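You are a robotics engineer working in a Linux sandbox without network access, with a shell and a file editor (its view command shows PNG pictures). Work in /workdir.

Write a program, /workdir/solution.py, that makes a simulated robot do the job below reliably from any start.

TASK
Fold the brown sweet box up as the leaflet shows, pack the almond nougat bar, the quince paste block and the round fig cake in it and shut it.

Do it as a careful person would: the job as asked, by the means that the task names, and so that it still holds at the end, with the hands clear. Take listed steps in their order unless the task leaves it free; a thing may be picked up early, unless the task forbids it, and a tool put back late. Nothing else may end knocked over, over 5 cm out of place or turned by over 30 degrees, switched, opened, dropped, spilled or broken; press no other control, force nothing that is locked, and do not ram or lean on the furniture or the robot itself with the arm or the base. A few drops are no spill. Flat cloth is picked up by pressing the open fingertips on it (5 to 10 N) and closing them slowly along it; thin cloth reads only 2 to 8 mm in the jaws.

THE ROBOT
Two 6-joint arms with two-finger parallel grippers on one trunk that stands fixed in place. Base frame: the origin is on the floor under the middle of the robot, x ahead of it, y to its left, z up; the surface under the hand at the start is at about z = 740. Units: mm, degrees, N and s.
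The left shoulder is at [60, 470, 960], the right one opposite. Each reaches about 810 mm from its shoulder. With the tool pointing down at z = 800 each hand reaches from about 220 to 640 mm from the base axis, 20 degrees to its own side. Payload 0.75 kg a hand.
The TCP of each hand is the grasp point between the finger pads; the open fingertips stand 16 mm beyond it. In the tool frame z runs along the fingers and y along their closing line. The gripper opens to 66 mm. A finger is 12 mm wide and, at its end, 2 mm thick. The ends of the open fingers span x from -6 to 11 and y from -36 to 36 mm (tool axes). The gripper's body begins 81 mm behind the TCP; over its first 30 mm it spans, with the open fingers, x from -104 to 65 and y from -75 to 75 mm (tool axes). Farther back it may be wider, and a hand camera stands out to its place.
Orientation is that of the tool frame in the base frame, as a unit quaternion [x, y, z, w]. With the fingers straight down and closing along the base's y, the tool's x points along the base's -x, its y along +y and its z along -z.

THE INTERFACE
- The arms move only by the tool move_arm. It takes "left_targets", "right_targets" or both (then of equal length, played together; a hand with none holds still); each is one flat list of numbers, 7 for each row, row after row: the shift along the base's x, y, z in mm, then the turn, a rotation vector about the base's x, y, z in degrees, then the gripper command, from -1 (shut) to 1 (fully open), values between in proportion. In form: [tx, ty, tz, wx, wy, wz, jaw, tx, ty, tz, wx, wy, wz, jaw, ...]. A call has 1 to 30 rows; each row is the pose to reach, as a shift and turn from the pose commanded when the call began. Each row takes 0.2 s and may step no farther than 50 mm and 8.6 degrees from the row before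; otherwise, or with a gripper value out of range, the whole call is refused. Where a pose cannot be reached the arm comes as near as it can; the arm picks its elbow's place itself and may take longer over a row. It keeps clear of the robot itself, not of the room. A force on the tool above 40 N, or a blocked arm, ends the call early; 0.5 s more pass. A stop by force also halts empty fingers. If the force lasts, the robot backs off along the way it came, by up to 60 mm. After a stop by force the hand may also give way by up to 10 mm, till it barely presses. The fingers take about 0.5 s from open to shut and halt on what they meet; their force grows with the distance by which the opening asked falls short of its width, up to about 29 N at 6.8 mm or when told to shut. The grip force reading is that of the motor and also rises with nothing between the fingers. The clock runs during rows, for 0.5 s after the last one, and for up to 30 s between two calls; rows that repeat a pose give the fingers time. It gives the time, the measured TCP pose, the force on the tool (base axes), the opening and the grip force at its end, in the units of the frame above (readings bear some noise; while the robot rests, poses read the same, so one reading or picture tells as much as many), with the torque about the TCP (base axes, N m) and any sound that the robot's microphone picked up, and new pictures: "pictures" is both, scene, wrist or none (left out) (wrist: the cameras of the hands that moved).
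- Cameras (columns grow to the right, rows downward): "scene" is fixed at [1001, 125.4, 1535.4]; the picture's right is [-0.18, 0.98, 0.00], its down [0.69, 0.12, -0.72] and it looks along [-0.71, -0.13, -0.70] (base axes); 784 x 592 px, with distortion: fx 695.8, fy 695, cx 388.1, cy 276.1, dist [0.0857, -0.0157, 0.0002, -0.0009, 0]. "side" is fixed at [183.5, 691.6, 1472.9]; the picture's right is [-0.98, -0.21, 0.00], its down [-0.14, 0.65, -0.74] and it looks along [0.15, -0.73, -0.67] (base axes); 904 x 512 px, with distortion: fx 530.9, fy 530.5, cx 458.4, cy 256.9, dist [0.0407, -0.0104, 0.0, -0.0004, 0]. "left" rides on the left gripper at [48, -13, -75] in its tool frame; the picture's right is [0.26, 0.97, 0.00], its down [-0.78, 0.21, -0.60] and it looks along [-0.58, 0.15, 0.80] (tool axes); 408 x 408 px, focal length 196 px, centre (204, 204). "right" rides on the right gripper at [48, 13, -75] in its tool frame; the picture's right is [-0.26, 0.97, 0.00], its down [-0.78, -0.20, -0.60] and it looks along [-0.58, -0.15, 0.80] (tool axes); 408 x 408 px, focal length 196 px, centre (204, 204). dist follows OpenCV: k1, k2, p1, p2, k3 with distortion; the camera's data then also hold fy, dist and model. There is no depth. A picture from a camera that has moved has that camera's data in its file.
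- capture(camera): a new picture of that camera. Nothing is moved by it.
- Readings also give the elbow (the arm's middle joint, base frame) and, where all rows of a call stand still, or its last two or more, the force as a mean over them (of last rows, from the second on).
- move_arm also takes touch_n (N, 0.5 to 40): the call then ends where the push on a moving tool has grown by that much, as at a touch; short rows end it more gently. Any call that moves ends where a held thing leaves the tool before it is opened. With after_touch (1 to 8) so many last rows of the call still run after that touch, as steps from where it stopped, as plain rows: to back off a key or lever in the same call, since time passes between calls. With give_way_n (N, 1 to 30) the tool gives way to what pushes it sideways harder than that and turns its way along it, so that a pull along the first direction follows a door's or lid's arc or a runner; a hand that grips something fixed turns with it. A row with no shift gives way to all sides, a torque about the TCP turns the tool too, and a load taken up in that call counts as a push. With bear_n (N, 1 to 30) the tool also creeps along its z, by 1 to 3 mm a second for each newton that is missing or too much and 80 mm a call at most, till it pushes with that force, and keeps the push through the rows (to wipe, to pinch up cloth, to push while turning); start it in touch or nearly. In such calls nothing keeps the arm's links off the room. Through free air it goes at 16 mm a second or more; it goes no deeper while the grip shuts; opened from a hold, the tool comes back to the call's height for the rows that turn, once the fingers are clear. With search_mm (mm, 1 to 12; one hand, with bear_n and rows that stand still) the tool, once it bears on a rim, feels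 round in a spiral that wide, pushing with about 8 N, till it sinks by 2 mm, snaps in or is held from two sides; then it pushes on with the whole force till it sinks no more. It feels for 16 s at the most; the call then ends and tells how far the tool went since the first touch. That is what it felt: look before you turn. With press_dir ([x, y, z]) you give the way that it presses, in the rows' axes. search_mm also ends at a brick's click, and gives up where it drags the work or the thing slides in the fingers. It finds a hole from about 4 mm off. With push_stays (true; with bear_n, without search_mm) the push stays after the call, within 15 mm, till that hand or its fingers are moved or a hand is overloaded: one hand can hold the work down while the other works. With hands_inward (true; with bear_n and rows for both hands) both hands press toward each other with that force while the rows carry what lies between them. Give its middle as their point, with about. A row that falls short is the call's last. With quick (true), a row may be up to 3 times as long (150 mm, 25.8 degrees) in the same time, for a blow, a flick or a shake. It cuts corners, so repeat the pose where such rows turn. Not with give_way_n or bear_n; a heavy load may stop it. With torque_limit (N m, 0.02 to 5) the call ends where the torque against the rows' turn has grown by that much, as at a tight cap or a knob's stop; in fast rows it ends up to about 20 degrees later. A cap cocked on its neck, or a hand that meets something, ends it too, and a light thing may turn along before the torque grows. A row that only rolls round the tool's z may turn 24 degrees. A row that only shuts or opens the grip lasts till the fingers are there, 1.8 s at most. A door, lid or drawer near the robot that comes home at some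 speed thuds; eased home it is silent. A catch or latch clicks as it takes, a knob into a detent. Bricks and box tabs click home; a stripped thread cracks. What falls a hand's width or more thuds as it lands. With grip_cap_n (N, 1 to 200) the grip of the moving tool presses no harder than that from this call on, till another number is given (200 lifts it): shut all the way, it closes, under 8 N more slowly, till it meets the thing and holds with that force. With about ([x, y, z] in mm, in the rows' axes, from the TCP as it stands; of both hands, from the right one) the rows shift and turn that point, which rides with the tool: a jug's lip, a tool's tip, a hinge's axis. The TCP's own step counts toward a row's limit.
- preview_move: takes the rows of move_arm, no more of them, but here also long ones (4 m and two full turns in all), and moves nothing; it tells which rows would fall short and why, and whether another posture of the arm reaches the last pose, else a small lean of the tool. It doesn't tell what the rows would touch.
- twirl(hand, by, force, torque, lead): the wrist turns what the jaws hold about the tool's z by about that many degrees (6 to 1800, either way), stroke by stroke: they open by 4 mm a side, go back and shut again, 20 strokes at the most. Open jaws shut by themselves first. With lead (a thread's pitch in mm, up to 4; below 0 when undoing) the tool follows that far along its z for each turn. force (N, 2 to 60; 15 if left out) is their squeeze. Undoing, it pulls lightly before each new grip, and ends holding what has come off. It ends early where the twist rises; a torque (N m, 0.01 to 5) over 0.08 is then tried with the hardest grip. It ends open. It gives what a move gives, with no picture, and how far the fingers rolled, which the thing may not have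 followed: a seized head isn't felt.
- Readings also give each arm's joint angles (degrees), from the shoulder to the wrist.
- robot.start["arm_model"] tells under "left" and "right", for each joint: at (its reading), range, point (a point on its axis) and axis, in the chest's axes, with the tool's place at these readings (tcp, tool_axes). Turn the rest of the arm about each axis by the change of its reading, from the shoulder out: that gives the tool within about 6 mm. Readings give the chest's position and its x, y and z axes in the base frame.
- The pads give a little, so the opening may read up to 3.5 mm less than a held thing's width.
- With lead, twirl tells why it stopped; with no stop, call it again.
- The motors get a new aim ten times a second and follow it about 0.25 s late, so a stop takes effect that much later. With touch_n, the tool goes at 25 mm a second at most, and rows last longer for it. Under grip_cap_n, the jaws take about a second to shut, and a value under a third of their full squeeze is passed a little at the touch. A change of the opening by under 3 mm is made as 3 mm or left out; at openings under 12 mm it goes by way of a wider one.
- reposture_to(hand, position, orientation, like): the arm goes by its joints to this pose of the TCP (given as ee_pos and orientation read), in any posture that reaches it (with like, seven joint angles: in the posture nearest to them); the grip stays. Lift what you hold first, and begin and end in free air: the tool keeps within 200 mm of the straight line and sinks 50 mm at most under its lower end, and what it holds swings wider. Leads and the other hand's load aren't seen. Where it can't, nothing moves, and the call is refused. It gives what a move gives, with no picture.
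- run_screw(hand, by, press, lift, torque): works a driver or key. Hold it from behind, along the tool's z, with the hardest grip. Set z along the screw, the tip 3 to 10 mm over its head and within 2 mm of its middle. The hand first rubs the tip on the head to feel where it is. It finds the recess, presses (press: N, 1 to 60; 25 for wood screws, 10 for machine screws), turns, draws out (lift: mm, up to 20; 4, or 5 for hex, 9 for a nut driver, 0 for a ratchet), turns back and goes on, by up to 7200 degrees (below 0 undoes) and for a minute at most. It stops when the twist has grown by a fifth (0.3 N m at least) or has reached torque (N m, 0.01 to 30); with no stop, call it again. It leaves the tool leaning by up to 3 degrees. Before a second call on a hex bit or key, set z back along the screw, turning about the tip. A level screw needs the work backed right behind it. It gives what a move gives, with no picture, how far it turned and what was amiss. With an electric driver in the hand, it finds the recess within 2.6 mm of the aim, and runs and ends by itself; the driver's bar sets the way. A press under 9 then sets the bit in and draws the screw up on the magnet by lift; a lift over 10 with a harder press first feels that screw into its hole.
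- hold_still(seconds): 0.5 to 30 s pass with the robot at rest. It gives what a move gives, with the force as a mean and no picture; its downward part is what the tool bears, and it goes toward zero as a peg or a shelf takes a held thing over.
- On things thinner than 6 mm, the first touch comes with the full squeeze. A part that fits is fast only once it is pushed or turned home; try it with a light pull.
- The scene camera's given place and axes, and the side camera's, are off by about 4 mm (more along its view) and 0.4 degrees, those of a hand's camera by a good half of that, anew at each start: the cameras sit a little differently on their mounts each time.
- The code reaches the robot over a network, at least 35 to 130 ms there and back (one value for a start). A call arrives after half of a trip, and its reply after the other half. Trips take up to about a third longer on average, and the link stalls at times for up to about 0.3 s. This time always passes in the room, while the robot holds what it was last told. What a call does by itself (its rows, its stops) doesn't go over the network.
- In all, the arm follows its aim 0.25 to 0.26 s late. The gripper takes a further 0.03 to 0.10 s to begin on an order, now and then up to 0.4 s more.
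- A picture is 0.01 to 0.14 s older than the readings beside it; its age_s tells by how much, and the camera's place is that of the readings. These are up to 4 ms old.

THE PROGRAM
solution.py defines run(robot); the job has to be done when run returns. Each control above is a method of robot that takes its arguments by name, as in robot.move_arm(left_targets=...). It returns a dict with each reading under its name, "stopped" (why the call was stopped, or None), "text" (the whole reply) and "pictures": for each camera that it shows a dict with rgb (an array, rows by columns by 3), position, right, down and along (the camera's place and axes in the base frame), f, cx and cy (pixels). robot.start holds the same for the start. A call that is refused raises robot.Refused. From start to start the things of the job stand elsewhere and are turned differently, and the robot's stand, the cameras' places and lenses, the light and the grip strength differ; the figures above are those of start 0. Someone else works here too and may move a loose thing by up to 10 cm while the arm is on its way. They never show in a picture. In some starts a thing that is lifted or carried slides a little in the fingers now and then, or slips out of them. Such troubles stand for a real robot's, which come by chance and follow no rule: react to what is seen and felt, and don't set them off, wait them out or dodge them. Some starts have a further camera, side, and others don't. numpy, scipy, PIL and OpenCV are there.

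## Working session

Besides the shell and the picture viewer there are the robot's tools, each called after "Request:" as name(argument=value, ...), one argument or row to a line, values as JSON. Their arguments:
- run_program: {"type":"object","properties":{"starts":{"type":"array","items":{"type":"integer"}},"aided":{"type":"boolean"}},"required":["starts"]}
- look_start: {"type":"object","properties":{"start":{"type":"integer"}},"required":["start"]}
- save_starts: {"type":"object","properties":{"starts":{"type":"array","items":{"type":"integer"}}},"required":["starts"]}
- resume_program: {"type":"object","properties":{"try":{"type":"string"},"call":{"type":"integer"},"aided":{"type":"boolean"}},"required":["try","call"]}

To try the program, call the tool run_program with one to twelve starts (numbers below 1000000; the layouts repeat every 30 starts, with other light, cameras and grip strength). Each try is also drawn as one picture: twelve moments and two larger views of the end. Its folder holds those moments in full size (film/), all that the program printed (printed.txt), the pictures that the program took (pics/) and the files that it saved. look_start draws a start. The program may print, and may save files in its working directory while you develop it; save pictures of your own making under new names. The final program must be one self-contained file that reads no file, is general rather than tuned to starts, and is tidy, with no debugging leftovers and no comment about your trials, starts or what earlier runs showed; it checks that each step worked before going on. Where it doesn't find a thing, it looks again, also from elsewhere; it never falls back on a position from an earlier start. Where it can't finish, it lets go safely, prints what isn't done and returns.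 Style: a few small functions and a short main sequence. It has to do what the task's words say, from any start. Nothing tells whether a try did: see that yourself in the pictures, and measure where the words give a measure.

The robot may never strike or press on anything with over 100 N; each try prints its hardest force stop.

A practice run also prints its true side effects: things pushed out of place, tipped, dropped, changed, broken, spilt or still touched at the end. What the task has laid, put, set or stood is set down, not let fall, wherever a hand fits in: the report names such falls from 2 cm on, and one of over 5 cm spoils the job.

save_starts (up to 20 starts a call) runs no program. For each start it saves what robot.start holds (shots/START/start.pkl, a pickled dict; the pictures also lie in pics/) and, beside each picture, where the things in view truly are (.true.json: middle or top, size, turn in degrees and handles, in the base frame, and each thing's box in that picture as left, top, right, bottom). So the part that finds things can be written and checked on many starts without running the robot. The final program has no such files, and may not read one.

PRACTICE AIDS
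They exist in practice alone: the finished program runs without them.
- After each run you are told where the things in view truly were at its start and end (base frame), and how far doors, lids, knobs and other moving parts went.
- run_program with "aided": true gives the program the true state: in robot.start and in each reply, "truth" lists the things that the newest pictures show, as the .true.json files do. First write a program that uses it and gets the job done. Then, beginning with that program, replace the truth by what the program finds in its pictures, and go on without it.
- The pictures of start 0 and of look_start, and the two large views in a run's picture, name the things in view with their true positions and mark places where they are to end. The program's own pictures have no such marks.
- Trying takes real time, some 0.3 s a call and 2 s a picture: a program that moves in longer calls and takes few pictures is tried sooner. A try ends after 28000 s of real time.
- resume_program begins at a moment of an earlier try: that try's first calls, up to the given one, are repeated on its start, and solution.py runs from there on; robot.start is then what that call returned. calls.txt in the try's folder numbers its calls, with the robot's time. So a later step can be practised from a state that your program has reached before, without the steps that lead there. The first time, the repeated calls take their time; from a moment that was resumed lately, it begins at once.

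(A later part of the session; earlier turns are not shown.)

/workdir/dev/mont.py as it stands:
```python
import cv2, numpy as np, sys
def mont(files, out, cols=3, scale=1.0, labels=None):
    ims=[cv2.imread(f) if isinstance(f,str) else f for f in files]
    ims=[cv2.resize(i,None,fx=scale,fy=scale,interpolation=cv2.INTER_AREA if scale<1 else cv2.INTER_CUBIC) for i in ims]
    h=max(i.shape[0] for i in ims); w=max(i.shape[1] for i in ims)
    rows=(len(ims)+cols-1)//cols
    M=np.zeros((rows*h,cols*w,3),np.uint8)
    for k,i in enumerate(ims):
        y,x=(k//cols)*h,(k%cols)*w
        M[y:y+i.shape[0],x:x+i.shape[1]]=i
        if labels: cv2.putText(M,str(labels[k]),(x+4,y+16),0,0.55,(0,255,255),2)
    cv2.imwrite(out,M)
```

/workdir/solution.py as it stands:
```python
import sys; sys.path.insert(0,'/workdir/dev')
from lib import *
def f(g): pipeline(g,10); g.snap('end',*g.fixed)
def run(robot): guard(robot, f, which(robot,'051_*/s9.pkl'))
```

```bash
cd /workdir && cat src/e_*.py
```

```text
# ------------------------------------------------------------------ folding
# Steps are planned in the box frame with X away from the robot; for a blank that lies the other
# way round they are mirrored and the hands swap their parts.

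SET = 0.55  # the share of a bend that a crease keeps
MIDWAY = 388, 5, 0  # the box's x, y and yaw where both hands reach all of it


def facing(along, closing):
    return tool(0 * X, along, np.asarray(closing, float))[:3, :3]


def tilted(toward, degrees):
    """The turn that leans an upright tool's wrist toward a level direction."""
    return rot(np.cross(Z, toward), degrees)


class Job:
    """The rig, with the hand at the front wall and the hand at the lid."""

    def __init__(self, rig, table):
        self.rig, self.world, self.table = rig, rig.world, table
        self.sense = 1 if self.world.box[0, 0] > 0 else -1
        self.lidder, self.fronter = (rig.arms[hand] for hand in HANDS[::self.sense])

    def name(self, kind, side):
        return kind + ("R" if side * self.sense > 0 else "L")

    def aim(self, point, R, gap, force=(0, 0, 0), on=TIP, box=None):
        """The aim that puts the tool's point `on` at a point of the box."""
        frame = (self.world.box if box is None else box) @ np.diag([self.sense, 1, 1, 1])
        T = frame @ pose(R, np.asarray(point, float) - R @ on) @ np.diag([1, self.sense, 1, 1])
        return Aim(T, gap, frame[:3, :3] @ np.asarray(force, float))

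    def resting(self, arm, x, y, tilt=28, z=1.5, force=0.0, box=None):
        """The aim of open fingertips on the card, with the wrist leaning toward its own end of the blank."""
        back = Y if arm is self.lidder else -Y
        if box is not None:
            back = rot(Z, -np.degrees(np.arcsin(max(box[1, 0], 0)))) @ back
        R = tilted(back, tilt) @ facing(-Z, np.cross(Z, back))
        return self.aim([x, y, z], R, 50, -force * Z, TIP - 5.5 * X, box)

    def other(self, arm):
        return self.lidder if arm is self.fronter else self.fronter

    def confirm(self, *arms, **folds):
        """Look with these hands, and make sure that the box has stayed and that these folds are within their bounds."""
        if self.rig.look(*arms, shift=3, folds=folds) > 15 and not folds:
            raise Failed("the box has moved")
        for fold, (low, high) in folds.items():
            if not low <= self.world.angles[fold] <= high:
                raise Failed(f"the {fold} fold stands at {self.world.angles[fold]:.0f} degrees")

    def hold(self, arm, *spot):
        """Press the card on the table with one hand."""
        self.rig.travel({arm: self.resting(arm, *spot, z=70)})
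        self.confirm(arm)
        self.rig.move({arm: [self.resting(arm, *spot, z=12)]})
        self.rig.move({arm: [self.resting(arm, *spot), self.resting(arm, *spot, force=25)]}, speed=6)
        self.confirm()

    def work(self, arm, aims, **options):
        """Take one hand through its aims while the other, which holds the card down, leans against its push."""
        holder = self.other(arm)
        held = [Aim(holder.aim.T, holder.aim.gap, [*(-0.6 * aim.force[:2]), holder.aim.force[2]]) for aim in aims]
        self.rig.move({arm: aims, holder: held}, **options)

    def slide(self, step, spots):
        """Drag the blank, with the hands pressing on it at these spots."""
        boxes = [nudged(self.world.box, step * share) for share in np.linspace(0, 1.15, 5)]
        paths = {}
        for arm, spot in spots.items():
            aims = [self.resting(arm, *spot, box=box) for box in boxes]
            way = unit(apply(aims[-1].T, TIP) - apply(aims[0].T, TIP) + 1e-6)
            paths[arm] = [aims[0]] + [Aim(aim.T, aim.gap, 9 * (0.4 * way - Z)) for aim in aims] + [
                aims[-1], self.resting(arm, *spot, z=12, box=boxes[-1])]
        self.rig.travel({arm: self.resting(arm, *spot, z=12, box=boxes[0]) for arm, spot in spots.items()})
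        self.rig.move(paths, speed=10)
        self.world.x[self.world.part["box"]] += step
        self.rig.look(*spots, shift=10)

    def place(self, x, y, yaw, front_spot=(0, -150), lid_spot=(0, 200, 20), slack=12):
        """Slide the blank till it lies at a place."""
        for tries in range(5):
            step = step_between(self.world.box, pose(rot(Z, 90 + (yaw - 90) * self.sense), [x, self.sense * y, 0])) * [1, 1, 0, 0, 0, 1]
            if np.linalg.norm(step * [1, 1, 0, 0, 0, 3]) < max(slack, 12 + 2 * tries):
                return
            self.slide(step, {self.fronter: front_spot, self.lidder: lid_spot})
        raise Failed("the blank does not slide")

    def pad(self, crease, out, beside, flip=1):
        """The aims of a finger pad behind a panel of the bottom, for each angle and radius of its swing."""
        closing, hinge = flip * np.cross(beside, Z), np.cross(out, Z)
        corner = TIP + (closing @ out) * OPEN / 2 * Y + 6 * flip * X

        def at(angle, radius, push=0, lift=0, lean=13, roll=22, yaw=-3, above=0):
            R = rot(np.cross(beside, out), yaw) @ tilted(out, lean) @ tilted(beside, roll) @ facing(-Z, closing)
            panel = rot(hinge, angle)
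            return self.aim(crease + panel @ (radius * out - CARD / 2 * Z) + above * Z, R, OPEN,
                            panel @ (lift * Z - push * out), corner)

        return at

    def swing(self, arm, fold, crease, out, width, beside, flip=1):
        """Get a finger pad under the edge of a flat panel.

        One corner of the fingertip lifts the edge by friction as the hand rolls about the other,
        which stays on the table. A twist then hands the edge over to the pad above that lower corner.
        """
        at, self.rig.in_work = self.pad(crease, out, beside, flip), [fold]
        self.rig.travel({arm: at(0, width + 9, 0, 0, 7, -3, 12, 12)})
        self.work(arm, [at(0, width + off, push, -press, 7, -3, 12, 0.6)
                        for off, push, press in ((9, 0, 0), (8, 0, 4), (2, 5, 4), (1, 13, 4))]
                  + [at(0, width + 2, 13, -4, 7, 28, 12), at(0, width - 1, 13, -4, 13, 28, -6)], speed=4)
        if self.world.angles[fold] < 15:
            self.feel_edge(arm)
        return at

    def arc(self, at, width, angles, grip, lean=13, roll=22, press=3):
        """The aims of a swing in which the fingertip creeps from the panel's edge to the radius `grip`."""
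        return [at(angle, np.interp(angle, [10, 90], [width, grip]), np.interp(angle, [30, 60], [9, 0]),
                   np.interp(angle, [120, 154], [3, press]), np.interp(angle, [40, 85], [13, lean]),
                   np.interp(angle, [30, 80], [22, roll]), above=np.interp(angle, [30, 70], [-5, 0])) for angle in angles]

    def feel_edge(self, arm):
        """A finger that has lost the edge runs on ahead of its aim, for nothing takes its push."""
        ahead = (apply(arm.true, TIP) - apply(arm.aim.T, TIP)) @ unit(arm.aim.force * [1, 1, 0])
        if ahead > 7:
            raise Failed("the finger slipped off the edge")

    def crease(self, arm, fold, crease, out, width, beside, bend, flip=1, lean=13, roll=22, press=3):
        """Bend a flat panel well past upright and hold it there, so that it springs back to upright."""
        at = self.swing(arm, fold, np.array(crease, float), out, width, beside, flip)
        self.work(arm, self.arc(at, width, np.linspace(12, 60, 5), width - 8, lean, roll), speed=6)
        self.work(arm, self.arc(at, width, np.linspace(75, bend, 7), width - 8, lean, roll, press), speed=8)
        self.rig.wait(5)
        self.rig.snap("bent", arm.hand)
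        self.work(arm, [at(angle, width - 7, 0, 0, lean, roll) for angle in np.linspace(bend - 15, bend * 0.45, 5)], speed=12)
        self.world.expect(**{fold: (SET * bend, 6)})
        self.rig.go(arm, pose(p=60 * Z) @ arm.aim.T)
        self.confirm(arm, **{fold: (SET * bend - 12, 115)})

    def side_wall(self, side):
        if side > 0:
            outward = np.clip(340 - apply(self.world.box, 205 * Y)[0], 0, 90)
            self.place(max(355, self.table.edge(-70 * self.sense) + 75), -115, 0, lid_spot=(outward, 205, 15))
        else:
            self.place(max(420, self.table.edge(-80 * self.sense) + 165), 0, 10)
        self.hold(self.lidder, -40 * side, 45)
        self.world.expect(**{self.name(ear, side): (-21, 4) for ear in ("earF", "earB")})
        self.crease(self.fronter, self.name("side", side), [91.5 * side, -55, 0], side * X, 53, -Y, 154, press=18)

    def ear(self, arm, fold, side, end):
        """Take an ear loosely between the fingers and turn it round its crease, well past square."""
        start, bend = max(self.world.angles[fold], -12), 157 if end > 0 else 142

        def at(angle, gap, above=0):
            turn, out = rot(Z, side * end * angle), np.interp(angle, [100, 140], [0, end > 0])
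            return self.aim([side * 91.5, end * 93, 20 + 14 * out + above] + turn @ ((42 + 8 * out) * end * Y),
                            turn @ rot(Z, -90 * side * end) @ DOWN, gap)

        self.rig.travel({arm: at(start, 56)})
        self.work(arm, [at(start, 7)], rest=2)
        self.work(arm, [at(angle, 7) for angle in np.linspace(start + 15, bend, 9)])
        self.rig.wait(3)
        self.work(arm, [at(bend - 25, 10), at(85, 20), at(80, 40), at(80, 40, 65)])
        self.world.expect(**{fold: (SET * bend, 6)})

    def ears(self, end):
        arm, kind = (self.lidder, "earB") if end > 0 else (self.fronter, "earF")
        folds = {self.name(kind, side): side for side in (1, -1)}
        self.place(*MIDWAY, slack=18 if end > 0 else 12)
        self.rig.park(arm)
        self.hold(self.other(arm), *((0, -150, 15) if end > 0 else (0, 125, 20)))
        self.rig.in_work = list(folds)
        for fold, side in folds.items():
            if self.world.angles[fold] < 55:
                self.ear(arm, fold, side, end)
        self.confirm(arm, **dict.fromkeys(folds, (55, 110)))

    def front_wall(self):
        self.place(*MIDWAY, (0, 20, 8), slack=24)
        self.hold(self.lidder, 5, 140, 22)
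        at = self.swing(self.fronter, "front", -96.5 * Y, -Y, 112, X, -1)
        self.work(self.fronter, self.arc(at, 112, np.linspace(6, 104, 13), 92), speed=8)
        self.rig.wait(2)
        self.work(self.fronter, [at(70, 100), at(50, 104), at(35, 125), at(45, 150)], speed=12)
        self.world.expect(front=(47, 8), top=(2, 3), inner=(1, 3))
        self.confirm(self.fronter, front=(35, 75))

    def straighten(self, side):
        at = self.pad(np.array([91.5 * side, -55, 0]), side * X, -Y)
        self.rig.travel({self.fronter: at(60, 50, lean=9)}, 100)
        self.work(self.fronter, [at(75, 44, lean=9), at(94, 44, 0, 1.5), at(70, 46, lean=9)], speed=6)

    def astride(self, y, z, lean, gap, push=(0, 0)):
        """The aim of the front hand with its fingers either side of the front wall, and the inner fingertip at a place."""
        return self.aim([0, y, z], tilted(-Y, lean) @ DOWN, gap, (0, *push), TIP + gap / 2 * Y)

    def roll_in(self):
        """One finger rolls the inner wall over and down while the other backs the front wall; then they pinch both."""
        arm, at = self.fronter, self.astride
        if self.world.angles["inner"] < 20:
            way = [at(-205, 62, 35, 54), at(-150, 75, 35, 54), at(-120, 92, 35, 54), at(-99, 98, 35, 54, (3, 0)),
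                   at(-78, 96, 35, 54, (3, -1)), at(-61, 86, 35, 54, (2, -2))]
        else:
            way = [self.poke(arm, [0, y, z], 55, OPEN) for y, z in ((-175, 30), (-126, 30), (-99, 40))]
        self.rig.travel({arm: way[0]}, 125)
        self.rig.look(arm)
        self.work(arm, way[1:], speed=6)
        self.world.expect(front=(50, 8), top=(45, 8), inner=(55, 8))
        self.work(arm, [at(-53, 72, 32, 55, (1, -3)), at(-52, 55, 25, 52, (0, -4)), at(-54, 38, 17, 47, (0, -4)),
                        at(-60, 24, 8, 40, (0, -4)), at(-68, 14, -3, 35, (0, -4)), at(-73, 11, -14, 37, (-3, -3)),
                        at(-73, 13, -14, 37, (-4, 0))], speed=4)
        for push in (9, 13, 16):
            self.work(arm, [at(-77, 13, -14, 26, (-push, 0)), at(-83, 14, -14, 18, (-push, 0)), at(-88, 15, -14, 17, (-push, 0)).shut(),
                            at(-88, 16, -10, 15, (-push / 2, 0)).shut(), at(-88, 17, 0, 10).shut()], speed=1, rest=1)
            self.rig.snap("pinch", arm.hand)
            if arm.width < 10.5:
                return
            self.work(arm, [at(-73, 13, -14, 37, (-4, 0))], speed=4, rest=2)
        raise Failed("the tabs are stuck on the bottom")

    def seat_tabs(self):
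        """Stroke the loosely held inner wall down; if its tabs don't click, the other hand presses on its top."""
        def rim(y, z, press=0):
            return self.aim([-70, y, z], rot(Z, 40) @ tilted(Y, 35) @ DOWN, 0, -press * Z)

        self.work(self.fronter, [self.fronter.aim], rest=4, grip_cap_n=7)
        self.work(self.fronter, [self.aim([0, -93, z], tilted(X, 20) @ DOWN, 0, -press * Z)
                                 for z, press in ((18, 0), (9, 10), (10, 3))], speed=2)
        self.rig.snap("down", self.fronter.hand)
        for y in (-93, -98, -88):
            if self.rig.clicks < 2 or y == -93:
                self.rig.travel({self.lidder: rim(y, 68)})
                self.rig.move({self.lidder: [rim(y, 57), rim(y, 55, 22)]}, speed=4, rest=12)
                self.rig.snap("top", self.fronter.hand, self.lidder.hand)
                self.rig.move({self.lidder: [rim(y, 57), rim(y, 68)]}, speed=8)
        self.work(self.fronter, [Aim(self.fronter.aim.T, 40)], rest=3, grip_cap_n=200)
        self.rig.park()
        if self.rig.clicks < 2:
            raise Failed("the tabs did not click")

    def inner_wall(self):
        if not self.lidder.aim.force.any():
            self.place(*MIDWAY, (0, 20, 8), slack=24)
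            self.hold(self.lidder, 5, 140, 22)
        for side in (1, -1):
            self.straighten(side)
        self.roll_in()
        self.seat_tabs()
        self.world.expect(**dict.fromkeys(("front", "top", "inner", "earFL", "earFR", "sideL", "sideR"), (90, 0.5)))

    def back_wall(self):
        """Scoop the lid up between the fingers, draw the back wall upright by it, and lay it down again."""
        arm, hinge = self.lidder, 96.5 * Y

        def at(angle, radius, lean, gap, pull=0, finger=1):
            return self.aim(hinge + rot(X, angle) @ [0, radius, -finger * CARD / 2], tilted(Y, lean) @ DOWN, gap,
                            rot(X, angle) @ (pull * Y), TIP + finger * gap / 2 * Y)

        self.place(*MIDWAY, (0, -20, 20), slack=26)
        self.rig.park(arm)
        self.hold(self.fronter, 0, 20, 25)
        pad = self.swing(arm, "back", hinge, Y, 280, X, -1)
        self.work(arm, [pad(0, 277, 9, -2, 32, 16), pad(0, 270, 4, -1, 48, 4), at(2, 250, 50, OPEN)], speed=4)
        self.work(arm, [at(18, 240, 50, OPEN), at(30, 222, 50, 36), at(32, 205, 50, 16)], speed=16)
        self.work(arm, [at(32, 205, 50, 0)], rest=6, grip_cap_n=11)
        self.work(arm, [at(angle, 216, 94 - angle, 0, 9) for angle in np.linspace(40, 100, 7)], speed=11, batch=1)
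        self.rig.snap("back", "scene")
        self.work(arm, [at(99, 216, -5, 14)], rest=3, grip_cap_n=200)
        self.work(arm, [at(angle, 216, 90 - angle, 14) for angle in np.linspace(85, 40, 5)], speed=16)
        self.work(arm, [at(angle, 228, lean, OPEN, finger=-1) for angle, lean in ((35, 45), (20, 20), (0.5, -3))], speed=16)
        self.rig.travel({arm: self.resting(arm, 0, 380, 10, z=110)})
        self.world.expect(back=(1, 1), lid=(3, 2), flap=(2, 4))

    def hold_lid(self, side):
        if side > 0:
            self.place(max(360, self.table.edge(0) + 65), -140, 0, (0, -20, 20), (0, 250, 10))
        else:
            self.place(max(400, self.table.edge(70 * self.sense) + 112), -235, -10, (0, 170), (0, 330, 20))
        self.rig.travel({self.lidder: self.resting(self.lidder, 0, 380, 10, z=110)})
        self.hold(self.fronter, -20 * side, 187)

    def wing(self, side):
        self.hold_lid(side)
        self.crease(self.lidder, self.name("wing", side), [87 * side, 280, 0], side * X, 44.5, Y,
                    *((168, -1, 25, 22) if side > 0 else (164, -1, 22, 18)))

    def flap(self):
        if not self.fronter.aim.force.any():
            self.hold_lid(-1)
        self.crease(self.lidder, "flap", [0, 332.5, 0], Y, 44, -X, 122, 1, 32, 8)

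    def poke(self, arm, point, lean, gap=0, force=(0, 0, 0), finger=1):
        """The aim of a hand that leans toward its own end of the box, with its lower fingertip at a point."""
        back = Y if arm is self.lidder else -Y
        return self.aim(point, tilted(back, lean) @ DOWN, gap, force, TIP + finger * gap / 2 * back)

    def fence(self, y, z, tilt=40, force=(0, 0, 0)):
        """The aim of the front hand with both fingertips side by side at a place on the box's middle line."""
        return self.aim([0, y, z], tilted(-Y, tilt) @ facing(-Z, X), OPEN, force, TIP + 5.5 * X)

    def lift_lid(self):
        arm = self.lidder

        def at(angle, radius, lean, push=0):
            return self.poke(arm, 96.5 * Y + rot(X, angle) @ (radius * Y), lean, 0, -push * Y)

        self.rig.in_work = ["back", "lid"]
        self.rig.travel({arm: at(18, 280, 44), self.fronter: self.fence(-130, 90)})
        self.confirm(arm, self.fronter)
        self.rig.travel({arm: at(3, 256, 44), self.fronter: self.fence(-116, 42)})
        self.rig.move({arm: [at(0.3, 246, 45)], self.fronter: [self.fence(-98.5, 42)]}, speed=5)
        self.rig.move({arm: [at(0.2, 233, 45, 2)]}, speed=4)
        self.rig.move({arm: [at(4, 230, 54, 2), at(9, 223, 63, 1), at(14, 210, 70)]}, speed=5)
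        self.rig.move({arm: [at(20, 195, 70), at(36, 185, 70), at(54, 172, 70)]}, speed=12)
        self.rig.move({arm: [self.poke(arm, outside("lid", 57, back=back, lid=lid), 66, gap, finger=-1) for back, lid, gap in (
            (44, 18, 0), (50, 20, OPEN), (63, 25, OPEN), (76, 31, OPEN), (86, 36, OPEN))]}, speed=6)
        self.world.expect(back=(90, 1), lid=(24, 5))
        self.confirm(lid=(10, 45))

    def shut(self):
        H, F = self.lidder, self.fronter

        def roll(opening, clamp=0, gap=OPEN):
            return self.poke(H, [0, 98.5, 40], opening + 11.5, gap, -clamp * Y)

        def on_flap(opening, flap, off=0):
            return self.fence(*outside("flap", 24, off, back=90, lid=88 - opening, flap=flap)[1:], 50, (flap - 60) / 18 * Y)

        self.lift_lid()
        fence = self.fence(-98.5, 42, force=4 * Y)
        self.rig.move({H: [roll(a, 4) for a in np.linspace(52, 24, 8)] + [roll(24)], F: [fence] * 8 + [Aim(fence.T, OPEN)]})
        self.rig.snap("24", F.hand)
        self.rig.move({F: [self.fence(-130, 70), self.fence(-125, 115, 50), on_flap(24, 60, 10)]}, speed=12)
        self.rig.move({F: [on_flap(24, a) for a in np.linspace(65, 106, 5)]}, speed=3)
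        self.rig.snap("flap", F.hand)
        steps = np.linspace(22, 9, 7)
        self.rig.move({F: [on_flap(a, 106) for a in steps], H: [roll(a) for a in steps]}, speed=4)
        self.rig.snap("in", F.hand)
        self.rig.move({F: [self.fence(-108, 70, 45), self.fence(-108, 115, 25), self.fence(-72, 110, 15)]}, speed=10)
        self.rig.move({F: [self.fence(-72, 58, 15), self.fence(-72, 57, 15, -5 * Z)], H: [roll(3)] * 2}, speed=4)
        self.rig.wait(3)
        self.rig.snap("pressed", F.hand)
        self.rig.move({F: [self.fence(-72, 66, 15), self.fence(-87, 66, 0), self.fence(-87, 55, 0), self.fence(-87, 54, 0, -18 * Z)]}, speed=4)
        self.rig.wait(4)
        self.rig.snap("top", F.hand)
        self.rig.move({H: [self.poke(H, [0, 112, 60], 20, OPEN)]}, speed=5)
        self.rig.park()
        self.world.expect(back=(89, 1), lid=(90, 2), flap=(87, 1))
        self.confirm(lid=(85, 100))
        self.rig.snap("end", *self.rig.fixed)
```

```bash
cd /workdir && cat src/f_*.py src/g_*.py; cat dev/lib.py dev/build.py
```

```text
# ------------------------------------------------------------------ the sweets

BODY = np.array([(x, side * y, z) for side in (1, -1) for x, y, z in (
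    (-36, 76, -76), (22, 76, -76), (-110, 22, -88), (-110, 22, -135), (60, 23, -72), (-33, 62, -42), (28, 62, -42))])
STAND = 210, 858  # the gripper's body keeps beyond this x or above this z
BACK = pose(p=-70 * Z)  # from a grip to where the hand's camera shows all of the sweet


class Packer:
    """Finds the sweets and moves them."""

    def __init__(self, rig):
        self.rig, self.world, self.table = rig, rig.world, None
        self.sweets = [
            Sweet("round fig cake", (54, 54, 22), [0, -1, -1, 0.3, -1, 1.5], 4, (-28, 47)),
            Sweet("quince paste block", (75, 48, 22), [0, -1, -1, 0, 1, -1], 5.5, (-30, -33)),
            Sweet("almond nougat bar", (115, 42, 20), [0, -1, -1, 1, -1, -1], 5.5, (34, 0)),
        ]

    def spot(self, sweet, views):
        """Search the whole table for a sweet; tells whether it was found."""
        middle, yaw, fit = sweet.search(self.world, views, Tabletop.MIDDLE, 720)
        if fit < 0.63:
            return False
        sweet.middle, sweet.yaw = middle, yaw
        return True

    def seek(self, sweet):
        if not any(self.spot(sweet, self.rig.overlook(*viewpoint)) for viewpoint in VIEWPOINTS):
            raise Failed(f"the {sweet.name} is not to be seen")

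    def survey(self):
        views = [view for viewpoint in VIEWPOINTS[:0:-1] for view in self.rig.overlook(*viewpoint)]
        for sweet in self.sweets:
            if not self.spot(sweet, views):
                self.seek(sweet)
        self.table = Tabletop(self.world, [view for view in views if view.name in HANDS], self.sweets)

    def reaches(self, arm, T):
        body = apply(T, BODY)
        if ((body[:, 0] < STAND[0]) & (body[:, 2] < STAND[1])).any() or body[:, 2].min() < TABLE + 12:
            return False
        postures = map(arm.posture, (T, pose(p=75 * Z) @ T, raised(T @ BACK, 85)))
        return all(q is not None and arm.chain.margin(q) > 3 and q[4] > 12 for q in postures)

    def grasp(self, sweet, ends):
        """The hand, and its most upright poses that take a sweet from where it lies to one of these ends."""
        turns = [(turn, 0) for turn in range(0, 360, 30)] if sweet.round else product((0, 180), (0, 20, -20))
        options = []
        for (turn, askew), lean, tilt, off in product(turns, range(-45, 46, 15), (0, 10, -10), (0,) if sweet.round else (0, 14, -14)):
            R = rot(Y, lean) @ rot(X, tilt) @ DOWN
            grip = pose(R, [off, 0, 1.5 + 0.4 * abs(tilt)] - R @ (TIP - 7 * Z))
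            start = sweet.pose @ pose(rot(Z, turn + askew))
            for end in ends(start):
                body = np.vstack([apply(T @ grip, BODY) for T in (start, end)])
                clash = max(0, (self.table.depth[self.table.cells(body)] - 0.15 * (body[:, 2] - TABLE)).max())
                cost = abs(lean) + 2.5 * abs(tilt) + 2 * abs(askew) + 2 * abs(off) + 3 * clash - 2 * start[:3, 0] @ end[:3, 0]
                options.append((cost, start @ grip, end @ grip))
        arm = self.rig.arms["left" if sweet.middle[1] > 0 else "right"]
        for _, start, end in sorted(options, key=lambda option: option[0]):
            if self.reaches(arm, start) and self.reaches(arm, end):
                return arm, start, end
        raise Failed(f"the {sweet.name} is out of reach")

    def take(self, sweet, ends):
        """Hover over a sweet till it is seen right under the hand, and grip it; gives the hand and its end pose."""
        for _ in range(5):
            arm, start, _ = self.grasp(sweet, ends)
            self.rig.travel({arm: Aim(start @ BACK, OPEN)})
            was = sweet.middle
            sweet.middle, sweet.yaw, fit = sweet.search(self.world, [self.rig.view(arm.hand)], was, 120)
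            if fit < 0.5:
                self.seek(sweet)
            elif np.linalg.norm(sweet.middle - was) < 15:
                arm, start, end = self.grasp(sweet, ends)
                self.rig.travel({arm: Aim(pose(p=30 * Z) @ start, OPEN)}, 70)
                self.rig.go(arm, start, speed=8)
                self.rig.go(arm, start, 0, rest=9, grip_cap_n=sweet.grip)
                if abs(arm.width - sweet.width + 2) < 7:
                    return arm, end
                self.rig.go(arm, start, OPEN, rest=3)
        raise Failed(f"the {sweet.name} could not be gripped")

    def bring(self, arm, end, height):
        """Lift what a hand holds and take it over its end pose, keeping it low till it nears the box."""
        low = pose(p=28 * Z) @ arm.aim.T
        self.rig.go(arm, low, speed=8)
        way = [pose(p=share * (end - low)[:3, 3] * [1, 1, 0]) @ low for share in np.linspace(0, 1, 20)]
        card = cv2.convexHull(np.float32(np.vstack(outlines(self.world.frames))[:, :2]))
        clear = takewhile(lambda T: cv2.pointPolygonTest(card, T[:2, 3].tolist(), True) < -85 and self.reaches(arm, T), way)
        self.rig.travel({arm: Aim([low, *clear][-1], 0)}, 0)
        self.rig.travel({arm: Aim(raised(end, height), 0)}, height)

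    def set_down(self, arm, sweet, end):
        self.rig.go(arm, pose(p=22 * Z) @ end)
        self.rig.go(arm, pose(p=-Z) @ end, speed=6, rest=1)
        if arm.width < sweet.width - 9:
            raise Failed(f"the {sweet.name} slipped out")
        self.rig.go(arm, arm.aim.T, min(sweet.width + 12, OPEN), rest=3)
        self.rig.go(arm, pose(p=70 * Z) @ end, speed=12, grip_cap_n=200)
        self.rig.go(arm, arm.aim.T, OPEN, rest=1)
        sweet.middle, sweet.yaw, fit = sweet.search(self.world, [self.rig.view(arm.hand)], end[:3, 3], 60)

    def carry(self, sweet, ends, into_box=False):
        """Move a sweet; if that goes wrong while it is still held, put it back."""
        arm, end = self.take(sweet, ends)
        start, box = arm.aim.T, self.world.box
        try:
            self.bring(arm, end, 72 if into_box else 33)
            if into_box and self.rig.look() > 6:
                end = self.world.box @ inv(box) @ end
                self.rig.travel({arm: Aim(raised(end, 72), 0)}, 72)
            self.set_down(arm, sweet, end)
        except Failed:
            self.rig.wait(1.5)
            sweet.middle = np.array([*arm.true[:2, 3], sweet.middle[2]])
            if abs(arm.width - sweet.width + 2) < 7:
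                self.rig.travel({arm: Aim(pose(p=22 * Z) @ start, 0)}, 72)
                self.set_down(arm, sweet, start)
            raise

    def set_aside(self, sweet):
        """Move a sweet out of the strip in which the blank is worked, to where it is easy to reach."""
        def spare(points):
            x, y = points[..., 0], points[..., 1]
            lidward = y * np.sign(self.world.box[0, 0])
            apart = np.max([-365 - lidward, lidward - 425, x - 570, np.minimum(x - 480, lidward - 340)], 0) - sweet.radius
            return np.min([apart, 560 - np.hypot(x - 60, np.abs(y) - 470), x - 265], 0)

        if spare(sweet.middle) > -10:
            return
        points = np.stack(np.meshgrid(range(200, 700, 10), range(-700, 700, 10), sweet.middle[2:]), -1).reshape(-1, 3)
        points = points[points[:, 1] * sweet.middle[1] > 0]
        room = np.min([spare(points), self.table.room[self.table.cells(points)] - sweet.radius - 20] + [
            np.linalg.norm(points - other.middle, axis=1) - other.radius - sweet.radius - 15
            for other in self.sweets if other is not sweet], 0)
        goal = points[np.argmax(10 * np.minimum(room, 10) - np.linalg.norm(points - sweet.middle, axis=1))]
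        self.carry(sweet, lambda start: [pose(rot(Z, turn) @ start[:3, :3], goal) for turn in (0, 60, -60)])

    def berth(self, sweet):
        """The pose in the box that a sweet is to have."""
        box = self.world.box
        turn = rot(Z, self.world["box"][5] + (0 if box[0, 0] > 0 else 180))
        return pose(turn @ rot(Z, 90), apply(box, [0, 3, (CARD + sweet.height) / 2]) + turn @ sweet.spot)

    def pack(self, sweet):
        self.rig.park()
        self.rig.look()
        self.carry(sweet, lambda start: [self.berth(sweet) @ pose(rot(Z, turn)) for turn in (0, 180)], into_box=True)
        if np.linalg.norm(sweet.middle - self.berth(sweet)[:3, 3]) > 14:
            raise Failed(f"the {sweet.name} is not in its place")


# ------------------------------------------------------------------ the job


def steps(rig, packer):
    """The job's steps in their order: what each does, its function and its arguments."""
    yield "finding the blank", rig.find_blank
    yield "finding the sweets", packer.survey
    for sweet in packer.sweets:
        yield f"setting the {sweet.name} aside", packer.set_aside, sweet
    job = Job(rig, packer.table)
    yield "raising the far side wall", job.side_wall, 1
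    yield "raising the near side wall", job.side_wall, -1
    yield "turning in the front ears", job.ears, -1
    yield "turning in the back ears", job.ears, 1
    yield "raising the front wall", job.front_wall
    yield "rolling in the inner wall", job.inner_wall
    yield "raising the back wall", job.back_wall
    yield "folding the far wing", job.wing, 1
    yield "folding the near wing", job.wing, -1
    yield "folding the flap", job.flap
    yield "bringing the box between the hands", job.place, 362, 0, 0, (0, -20, 20), (0, 260, 20)
    for sweet in packer.sweets:
        yield f"packing the {sweet.name}", packer.pack, sweet
    yield "shutting the lid", job.shut


def attempt(rig, what, step, *arguments):
    """Do a step, clearing the hands and looking anew after each failure; tells whether it got done."""
    for tries in range(4):
        try:
            if tries:
                rig.look(shift=5, folds=rig.in_work)
            step(*arguments)
            return True
        except (Failed, rig.robot.Refused) as trouble:
            print(f"While {what}: {trouble}.")
            rig.withdraw()
    return False


def run(robot):
    rig = Rig(robot)
    for what, *step in steps(rig, Packer(rig)):
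        if not attempt(rig, what, *step):
            print(f"Not done: {what}, and all that comes after it.")
            return
    print("The box is folded, packed and shut.")
import glob,os
for _f in sorted(glob.glob('/workdir/src/[a-y]_*.py')): exec(compile(open(_f).read(),_f,'exec'))
import pickle,json,time,builtins
from mont import mont
np.set_printoptions(suppress=True,precision=1,linewidth=170)
def draw(view,camera,frames,sc=1,col=(0,0,255),marks=True,lines=True):
    c=view.picture
    im=cv2.resize(c['rgb'][:,:,::-1],None,fx=sc,fy=sc,interpolation=cv2.INTER_CUBIC)
    if lines:
      for n,(_,_,_,poly) in PANELS.items():
        P=np.c_[poly,np.zeros(len(poly))]
        for a,b in zip(P,np.roll(P,-1,0)):
            W=apply(frames[n],np.linspace(a,b,12)); W=W[(W-camera[:3,3])@camera[:3,2]>10]
            if len(W)>1:
                uv=np.clip((project(c,camera,W)+.5)*sc-.5,-5000,5000)
                cv2.polylines(im,[(uv*16).astype(np.int32)],False,col,1,cv2.LINE_AA,4)
    if marks and hasattr(view,'tally'):
        m,ok,uv,wh=view.tally[:4]
        for o,u in zip(ok,uv): cv2.circle(im,tuple(((u+.5)*sc).astype(int).tolist()),1,(255,0,0) if o else (0,255,255),-1)
    return im
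def truthd(things):
    mp={'brown sweet box':'base','back wall':'back','front wall':'front','wall top':'top','inner wall':'inner','lid':'lid','lid flap':'flap','left side':'sideL','right side':'sideR','left lid wing':'wingL','right lid wing':'wingR','left back ear':'earBL','right back ear':'earBR','left front ear':'earFL','right front ear':'earFR'}
    return {mp.get(t['name'].replace('brown sweet box ',''),t['name']):t for t in things}
def start_truth(i):
    T={}
    for c in ['scene','side','left','right']: T.update(truthd(json.load(open(f'/workdir/shots/{i if i<130 else i%30}/pics/000_{c}.true.json'))['things']))
    return T
def true_box(i):
    T=start_truth(i); loc={'back':(0,123),'lid':(0,241),'flap':(0,354.6),'inner':(0,-182.6),'base':(0,0),'front':(0,-123),'top':(0,-153),'sideL':(-118,0),'sideR':(118,0),'wingL':(-107.8,244.7),'wingR':(107.8,244.7),'earBL':(-118,122.5),'earBR':(118,122.5),'earFL':(-118,-122.5)}
    a=np.array([complex(*v) for k,v in loc.items() if k in T]); b=np.array([complex(*T[k]['centre'][:2]) for k in loc if k in T])
    r=((b-b.mean())*np.conj(a-a.mean())).sum(); r/=abs(r); o=b.mean()-r*a.mean()
    return np.array([o.real,o.imag,741.5,0,0,np.degrees(np.angle(r))])
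class Counted:
    def __init__(s,robot,g): s._r,s._g=robot,g; s.start=robot.start; s.Refused=getattr(robot,'Refused',KeyboardInterrupt)
    def __getattr__(s,k):
        f=getattr(s._r,k)
        def call(*a,**kw):
            g=s._g
            try: r=f(*a,**kw)
            except s.Refused as e: g.log('Refused Fail',k,e); raise
            g.n+=1; g.time=r.get('time_s',g.time); g.reply=r
            return r
        return call
class Dev(Rig):
    def __init__(s,robot,resume=None):
        if resume: s.__dict__.update(pickle.load(open(resume,'rb')))
        else: super().__init__(robot); s.n=0
        s.robot=Counted(robot,s)
        s.f=open('log.txt','w',buffering=1); s.t0=time.time(); s.calls=[]; s.shots=[]; s.seen={}; s.last={}; s.time=0
        s.L,s.R=s.arms['left'],s.arms['right']
    def log(s,*a): builtins.print(f'[{s.n} t={s.time} w={time.time()-s.t0:.0f}]',*a,file=s.f)
    def send(s,rows,**o):
        n=s.n
        try: return super().send(rows,**o)
        finally:
          r=s.reply if s.n>n else None
          for i,a in enumerate(rows if r else []):
            s.calls.append((a.hand,[x[0] for x in rows[a]],a.q,a.planned,a.read,np.r_[a.force,r[a.hand+'_ft_torque']],s.n))
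            s.log(' ',a.hand[0],len(rows[a]),'tip',apply(inv(s.world.box)@a.true,TIP),'miss',step_between(inv(s.world.box)@a.aim.T@pose(p=TIP),inv(s.world.box)@a.true@pose(p=TIP))[:3],'w',a.width,r[a.hand+'_finger_force'],'F',a.force,'q5',round(min(x[0][4] for x in rows[a])),*([r['stopped'] or '',[l for l in r['text'].split('\n') if 'sound' in l.lower() or 'reach' in l or 'heard' in l or 'short' in l] or ''] if i==0 else []))
    def view(s,name):
        r=s.robot.capture(camera=name)
        v=View(name,r['pictures'][name],s.arms[name].q if name in HANDS else None); v.truth=truthd(r.get('truth') or []); v.n=s.n
        v.state=(s.world.x.copy(),s.world.cov.copy(),{h:(a.true,a.width) for h,a in s.arms.items()})
        s.seen.update(v.truth); s.last[name]=v
        pickle.dump((v.name,v.picture,v.q,v.truth,v.state),open(f'v{s.n:04d}_{name}.pkl','wb'))
        return v
    def snap(s,label,*names):
        T={}
        for n in names:
            v=s.view(n); T.update(v.truth); s.shots.append((f'{s.n} {label}',v))
        b=T.get('base',{})
        s.log('SNAP',label,b.get('centre'),b.get('yaw'),b.get('tilt'),{k:t['now'] for k,t in T.items() if abs(t.get('now',0))>0.5})
        return T
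    def mark(s,name):
        pickle.dump({k:v for k,v in s.__dict__.items() if k not in('robot','f','calls','shots','seen','last','reply')},open(name+'.pkl','wb')); s.log('MARK',name,'call',s.n)
    def sheet(s,cols=4):
        ims=[]
        for l,v in s.shots:
            im=v.picture['rgb'][:,:,::-1]
            if v.q is None:
                c=project(v.picture,v.read,apply(s.world.box,[0,40,20])); d=np.linalg.norm(v.read[:3,3]-s.world.box[:3,3]); k=408/(560*v.picture['f']/d)
                im=cv2.warpAffine(im,np.array([[k,0,204-k*c[0]],[0,k,204-k*c[1]]]),(408,408),flags=cv2.INTER_CUBIC)
            ims.append(im.copy())
        if ims: mont(ims,'sheet.png',cols if len(ims)<13 else 6,1 if len(ims)<13 else .7,[l for l,v in s.shots])
        pickle.dump(s.calls,open('calls.pkl','wb'))
def guard(robot,f,resume=None):
    import traceback
    g=G[0]=Dev(robot,resume)
    try: f(g)
    except Exception: g.log(traceback.format_exc()); print(traceback.format_exc()[-200:])
    g.sheet()
def calibrate0(g,st):
    w=g.world; w.reset(w.part['box'],true_box(st),[3,3,.3,.05,.05,1])
    w.observe([View(n,g.robot.start['pictures'][n]) for n in g.fixed])
    P=[([340,150,900],25,10,20),([380,110,840],15,-15,100),([300,130,830],35,15,60),([340,90,850],30,-10,0)]
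    for a,sg in((g.L,1),(g.R,-1)): g.reposture(a,pose(DOWN,[330,sg*330,980]))
    for a,sg in((g.L,1),(g.R,-1)):
        for p,t,u,v in P:
            g.go(a,pose(rot(X,-sg*t)@rot(Y,u)@rot(Z,-sg*v)@DOWN,np.array(p)*[1,sg,1]),speed=35,rest=1); w.observe([g.view(a.hand)])
        g.go(a,pose(DOWN,[330,sg*280,900]),speed=35)
    g.log('box',w['box'],'err',w['box']-true_box(st),[(h,w[h+' joints'],w[h]) for h in HANDS])
def _boxpts(x,y,z,n=3):
    return np.array(np.meshgrid(np.linspace(*x,n),np.linspace(*y,n),np.linspace(*z,n))).reshape(3,-1).T
def gripper_pts(gap,hand='right',n=10):
    F=[]
    for s in(1,-1):
        for z in np.r_[np.linspace(17,-42,2*n),-50,-60,-75]:
            k=min(17-z,59)/59; x0,x1=-4-28*k,8+19*k
            if z<-55: x0,x1=-27,18
            for x in np.linspace(x0,x1,5):
                for y in(gap/2+2*k,gap/2+2+27*k): F.append((x,s*y,z))
    s=1 if hand=='right' else -1
    body=np.r_[_boxpts((-36,22),(-76,76),(-103,-76),6),_boxpts((-110,-55),(-22,22),(-135,-90),4),_boxpts((40,60),(s*3,s*23),(-92,-70)),_boxpts((-35,30),(-35,35),(-230,-103),5)]
    return np.array(F),body
def clearances(g,Ts):
    from scipy.spatial import cKDTree
    P={h:[apply(T,p) for p in gripper_pts(gap,h)] for h,(T,gap) in Ts.items()}; out={}
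    for h,(F,Bd) in P.items():
        A=np.r_[F,Bd]; out[h[0]+'plat']=np.hypot(np.maximum(A[:,0]-185,0),np.maximum(np.maximum(A[:,2]-833,785-A[:,2]),0)).min(); out[h[0]+'table']=Bd[:,2].min()-740
    out['hands']=cKDTree(np.vstack(P['left'])).query(np.vstack(P['right']))[0].min()
    return out
class Dry(Dev):
    """no robot: checks reach and clearances"""
    def send(s,rows,**o):
        worst={}; tt={}
        for k in range(len(list(rows.values())[0])):
            for a,r in rows.items():
                q=r[k][0]; j=step_between(a.chain.fk(a.order),a.chain.fk(q)); assert np.linalg.norm(j[:3])<50 and np.linalg.norm(j[3:])<8.6,j; a.q=a.order=q; a.read=a.chain.fk(q); s.cap=o.get('grip_cap_n',s.cap); a.width=max(r[k][1],46*(s.cap<6))
                worst[a.hand[0]+'lim']=min(worst.get(a.hand[0]+'lim',99),a.chain.margin(q)); worst[a.hand[0]+'q5']=min(worst.get(a.hand[0]+'q5',99),abs(q[4]),abs(q[4]+s.world[a.hand+' joints'][4]))
            for h,a in s.arms.items():
                for key,d in touches(s.world.frames,a.true,a.width,h).items(): tt[h[0]+key]=min(tt.get(h[0]+key,99),round(d))
            for n,v in clearances(s,{h:(a.true,a.width) for h,a in s.arms.items()}).items(): worst[n]=min(worst.get(n,999),v)
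        s.n+=1; bad={n:round(float(v)) for n,v in worst.items() if v<{'lim':5,'q5':12,'plat':24,'table':10,'ands':20}[n[1:]]}
        bad.update({k:v for k,v in tt.items() if k[1]=='B' or s.verbose})
        a=list(rows)[0]
        if bad or s.verbose>1: print('dry',s.n,s.label,a.hand[0],apply(inv(s.world.box)@a.true,TIP).round(),'q',a.q.round(),bad)
        return 'heard: click, click'
    label=''; verbose=False; cap=200
    def wait(s,t): s.n+=1; s.clicks+=2*('inner' in s.label)
    def move(s,paths,**o): return super().move({a:[Aim(x.T,x.gap) for x in p] for a,p in paths.items()},**o)
    def withdraw(s):
        for a in s.arms.values(): a.q=a.posture(a.home); a.read=a.home; a.restart(a.q)
    def view(s,name): s.n+=1; return type('V',(),{'name':name})
    def snap(s,label,*names): s.n+=len(names); return {}
    def mark(s,name): pass
    def log(s,*a): pass
def dry(f,st=None,resume=None):
    class Rb: start=pickle.load(open(f'/workdir/shots/{st or 0}/start.pkl','rb'))
    cwd=os.getcwd(); os.chdir('/tmp'); g=Dry(Rb,resume); os.chdir(cwd); World.observe=World.gauge=lambda *a,**k:None
    for a in g.arms.values(): a.aim.force=a.aim.force*0; a.order=a.order_for(a.aim); a.read=a.chain.fk(a.order)
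    try: f(g); print('dry ok',g.n)
    except Failed as e: print('FAILED',g.label,e,[a.planned.round() for a in g.arms.values()])

def _grid(poly):
    P=np.array(poly); G=np.array(np.meshgrid(np.linspace(P[:,0].min()+.1,P[:,0].max()-.1,int(np.ptp(P[:,0])/5)+2),np.linspace(P[:,1].min()+.1,P[:,1].max()-.1,int(np.ptp(P[:,1])/5)+2))).reshape(2,-1).T
    G=G[in_polygon(poly,G)]; return np.c_[G,0*G[:,0]]
GRID={n:_grid(p[3]) for n,p in PANELS.items()}
def gripper_dist(P,gap,hand):
    x,y,z=P.T; k=np.clip(17-z,0,59)/59; ya=np.abs(y)-gap/2
    out=lambda *d:np.where(np.max(d,0)>0,np.linalg.norm(np.maximum(d,0),axis=0),np.max(d,0))
    fin=out(np.maximum(-4-28*k-x,x-8-19*k)*.92,np.maximum(-ya,(ya-2-27*k)*.9),np.maximum(z-17,-76-z))
    bx=lambda a,b,c:out(np.maximum(a[0]-x,x-a[1]),np.maximum(b[0]-y,y-b[1]),np.maximum(c[0]-z,z-c[1]))
    s=13 if hand=='right' else -13
    return fin,np.min([bx((-36,22),(-76,76),(-103,-76)),bx((-110,-55),(-22,22),(-135,-88)),bx((40,60),(s-10,s+10),(-92,-70)),bx((-35,30),(-35,35),(-230,-103))],0)
def touches(frames,T,gap,hand):
    o={}
    for n in NAMES:
        f,b=gripper_dist(apply(inv(T)@frames[n],GRID[n]),gap,hand)
        if f.min()<3: o['f:'+n]=f.min()-1.5
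        if b.min()<7: o['B:'+n]=b.min()-1.5
    return o
LOC={'back':(0,123),'lid':(0,241),'flap':(0,354.6),'inner':(0,-182.6),'base':(0,0),'front':(0,-123),'top':(0,-153),'sideL':(-118,0),'sideR':(118,0),'wingL':(-107.8,244.7),'wingR':(107.8,244.7),'earBL':(-118,122.5),'earBR':(118,122.5),'earFL':(-118,-122.5),'earFR':(118,-122.5)}
def box_from_truth(T):
    ang={k:t['now'] for k,t in T.items() if 'now' in t and k in FOLDS}; F=panel_frames(np.eye(4),ang)
    def known(k): return k=='base' or (k in ang and known(PANELS[k][0]))
    K=[k for k in LOC if k in T and known(k)]
    if len(K)<2: return None
    a=np.array([complex(*apply(F[k],[*LOC[k],0])[:2]) for k in K]); b=np.array([complex(*T[k]['centre'][:2]) for k in K])
    r=((b-b.mean())*np.conj(a-a.mean())).sum(); r/=abs(r); o=b.mean()-r*a.mean()
    return np.array([o.real,o.imag,np.degrees(np.angle(r))])
_look=Rig.look
def _devlook(s,*a,**kw):
    g=s; g.seen={}; r=_look(s,*a,**kw); T=g.seen
    if isinstance(g,Dry): return r
    b=box_from_truth(T) if T else None; e=s.world['box'][[0,1,5]]
    g.log('LOOK box',e,'err',None if b is None else (e-b+180)%360-180,' '.join(f"{k}={v:.0f}/{T[k]['now'] if k in T else '?'}" for k,v in s.world.angles.items() if (k in kw.get('folds',()) and abs(v)>1) or abs(T.get(k,{}).get('now',v)-v)>5))
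    return r
Rig.look=_devlook
G=[None]
_search=Sweet.search
def _devsearch(s,world,views,near,reach):
    r=_search(s,world,views,near,reach); g=G[0]; t=None
    for v in views: t=getattr(v,'truth',{}).get(s.name,t)
    if g: g.log('FIND',s.name.split()[1],[v.name for v in views] if len(views)<4 else len(views),r[0][:2],r[1],round(float(r[2]),2),'err',None if t is None else np.r_[r[0][:2]-t['centre'][:2],0 if s.round else (r[1]-t['yaw']+90)%180-90,t['centre'][2],t['tilt']])
    return r
Sweet.search=_devsearch
def pipeline(g,last=99,tries=2):
    if not hasattr(g,'packer'): g.packer=Packer(g); g.step=0
    g.packer.rig=g; first=g.step
    def told(*a,**k):
        if isinstance(g,Dry):
            builtins.print(*a,**k)
            if str(a[0]).startswith('While'): raise Failed('dry')
        else:
            g.log('Failed',*a)
            if str(a[0]).startswith('While'): g.snap('failed',*g.fixed)
    globals()['print']=told
    try:
      for k,(what,f,*a) in enumerate(steps(g,g.packer)):
        if k<first: continue
        if k>last: break
        g.label=what; g.log('STEP',k,what)
        if not attempt(g,what,f,*a): builtins.print('NOT DONE',what); break
        g.step=k+1; g.packer.rig=None; g.mark(f's{k}'); g.packer.rig=g
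    finally: del globals()['print']
def dry_all(i,off=(0,0),last=99):
    T={**start_truth(i+30),**start_truth(i)}; T={k:(np.array(t['centre']),t['yaw']) for k,t in T.items() if 'centre' in t and 'yaw' in t}
    def loc(w,v,reach,turn):
        if turn>90: w.x[w.part['box']]=true_box(i)
        return 1
    World.locate_box=loc
    Sweet.search=lambda s,w,v,near,reach:(*T[s.name],1)
    def grasp(p,s,ends,_g=Packer.__dict__.get('_g') or Packer.grasp):
        Packer._g=_g; t=time.time(); r=_g(p,s,ends); p.last=r; p.t=time.time()-t; return r
    Packer.grasp=grasp
    def take(p,s,ends,_t=Packer.__dict__.get('_t') or Packer.take):
        Packer._t=_t; r=_t(p,s,ends); arm,a,b=p.last; N=b@inv(a)@s.pose; T[s.name]=N[:3,3],rotvec(N[:3,:3])[2]
        lean=np.degrees(np.arccos(-a[2,2]))
        if lean>1 or 'aside' in p.rig.label: print(f'  {s.name.split()[1]} {s.middle[:2].round()}->{N[:2,3].round()}'+(f' lean {lean:.0f} t{p.t:.1f}' if lean>1 else ''),end=';')
        return r
    Packer.take=take
    def table(t,w,views,sw,_i=Tabletop.__dict__.get('_i') or Tabletop.__init__):
        Tabletop._i=_i; _i(t,w,[View(n,pickle.load(open(f'/workdir/shots/{k}/start.pkl','rb'))['pictures'][n]) for k in range(i,70,30) for n in('scene','side')],sw); print('edge',t.edge(-115),t.edge(20),end=';')
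    Tabletop.__init__=table
    def place(j,x,y,*a,_p=Job.__dict__.get("_p") or Job.place,**k): Job._p=_p; _p(j,x+off[0],y+off[1],*a,**k)
    Job.place=place
    print('\n==',i,end=' '); dry(lambda g:pipeline(g,last,tries=1),i)
def search_hold(j,holder,step,xs,ys,tilts=(10,20,28,35,42),top=6):
    from scipy.spatial import cKDTree
    g=j.rig; wk=j.other(holder); rec=[]; send=g.send
    def rs(rows,**o):
        for T,gap in rows.get(wk,[]):
            q=wk.chain.ik(T,wk.q); wk.q=q; wk.read=wk.commanded=T; rec.append(apply(pose(p=-7*Z)@wk.true,np.vstack(gripper_pts(gap,wk.hand,3))))
        return {'stopped':None}
    g.send=rs; fr=j.world.frames; step(); g.send=send; tree=cKDTree(np.vstack(rec[len(rec)//4:])); out=[]
    for x in xs:
      for y in ys:
        for t in tilts:
          for az in range(0,360,15):
            d=rot(Z,az)@X
            if d[1]*np.sign(holder.chain.points[0][1])<.3: continue
            for fl in(1,-1):
                a=j.aim([x,y,1.5],tilted(d,t)@facing(-Z,fl*np.cross(d,Z)),50,on=TIP+5.5*fl*X)
                P=apply(a.T,np.vstack(gripper_pts(50,holder.hand,3))); c=tree.query(P)[0].min()
                if c<15: continue
                pc=99
                for n in NAMES:
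                    if abs(fr[n][2,2])<.9: pc=min(pc,*[v.min() for v in gripper_dist(apply(inv(a.T)@fr[n],GRID[n]),50,holder.hand)])
                if pc<6 or P[:,2].min()<738: continue
                q=None
                for q6 in(0,120,-120):
                    q0=holder.q.copy(); q0[3:]=0,50,q6; q=holder.solve(a.T,q0)
                    if q is not None: break
                if q is None or holder.chain.margin(q)<9 or abs(q[4])<18: continue
                out.append((round(c),round(pc),x,y,t,az,fl,round(holder.chain.margin(q))))
    for o in sorted(out,reverse=True)[:top]: print('hands,panel,x,y,tilt,az,flip,margin',o)
def load_views(run,ns):
    out=[]
    for n in ns:
        f=glob.glob(f'/workdir/runs/{run}/v{n:04d}_*.pkl')
        if f:
            name,pic,q,truth,state=pickle.load(open(f[0],'rb')); v=View(name,pic,q); v.truth,v.state,v.n=truth,state,n; out.append(v)
    return out
def load_world(run,v):
    st=int(run.split('start')[1]); start=pickle.load(open(f'/workdir/shots/{st if st<130 else st%30}/start.pkl','rb'))
    w=pickle.load(open(f'/workdir/runs/{run}/s0.pkl','rb'))['world']; w.x,w.cov=v.state[0].copy(),v.state[1].copy(); return w
PAL=np.uint8([(0,0,0),(0,160,0),(40,90,140),(255,255,255),(0,120,255),(200,0,160)])
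def around(run,ns,p,half=45,sc=3):
    ims=[];cl=[];lab=[]
    for v in load_views(run,ns):
        w=load_world(run,v); u=project(v.picture,w.camera(v),np.array(p,float)); M=np.array([[sc,0,sc*(half-u[0])],[0,sc,sc*(half-u[1])]])
        ims.append(cv2.warpAffine(v.picture['rgb'][:,:,::-1],M,(2*half*sc,)*2,flags=cv2.INTER_CUBIC)); cl.append(cv2.warpAffine(PAL[v.colours],M,(2*half*sc,)*2,flags=cv2.INTER_NEAREST)); lab.append(f'{v.n} {v.name}')
    mont(ims+cl,'/workdir/m1.png',len(ims),1,lab*2)
def which(robot,pattern):
    """the checkpoint whose arm readings match robot.start"""
    best=None
    for f in glob.glob('/workdir/runs/'+pattern):
        A=pickle.load(open(f,'rb'))['arms']; d=sum(np.abs(A[h].q-np.array(robot.start[h+'_joint angles'])[Chain.JOINTS]).sum() for h in HANDS)
        if best is None or d<best[0]: best=d,f
    return best[1]
import glob,re,sys
s=''.join(open(f).read().rstrip('\n')+'\n\n\n' for f in sorted(glob.glob('/workdir/src/[a-y]_*.py')))
s=''.join(l for l in s.splitlines(True) if 'rig.snap(' not in l and 'view.tally' not in l).rstrip('\n')+'\n'
open('/workdir/'+(sys.argv[1] if len(sys.argv)>1 else 'solution.py'),'w').write(s); print(s.count('\n'),'lines')
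```

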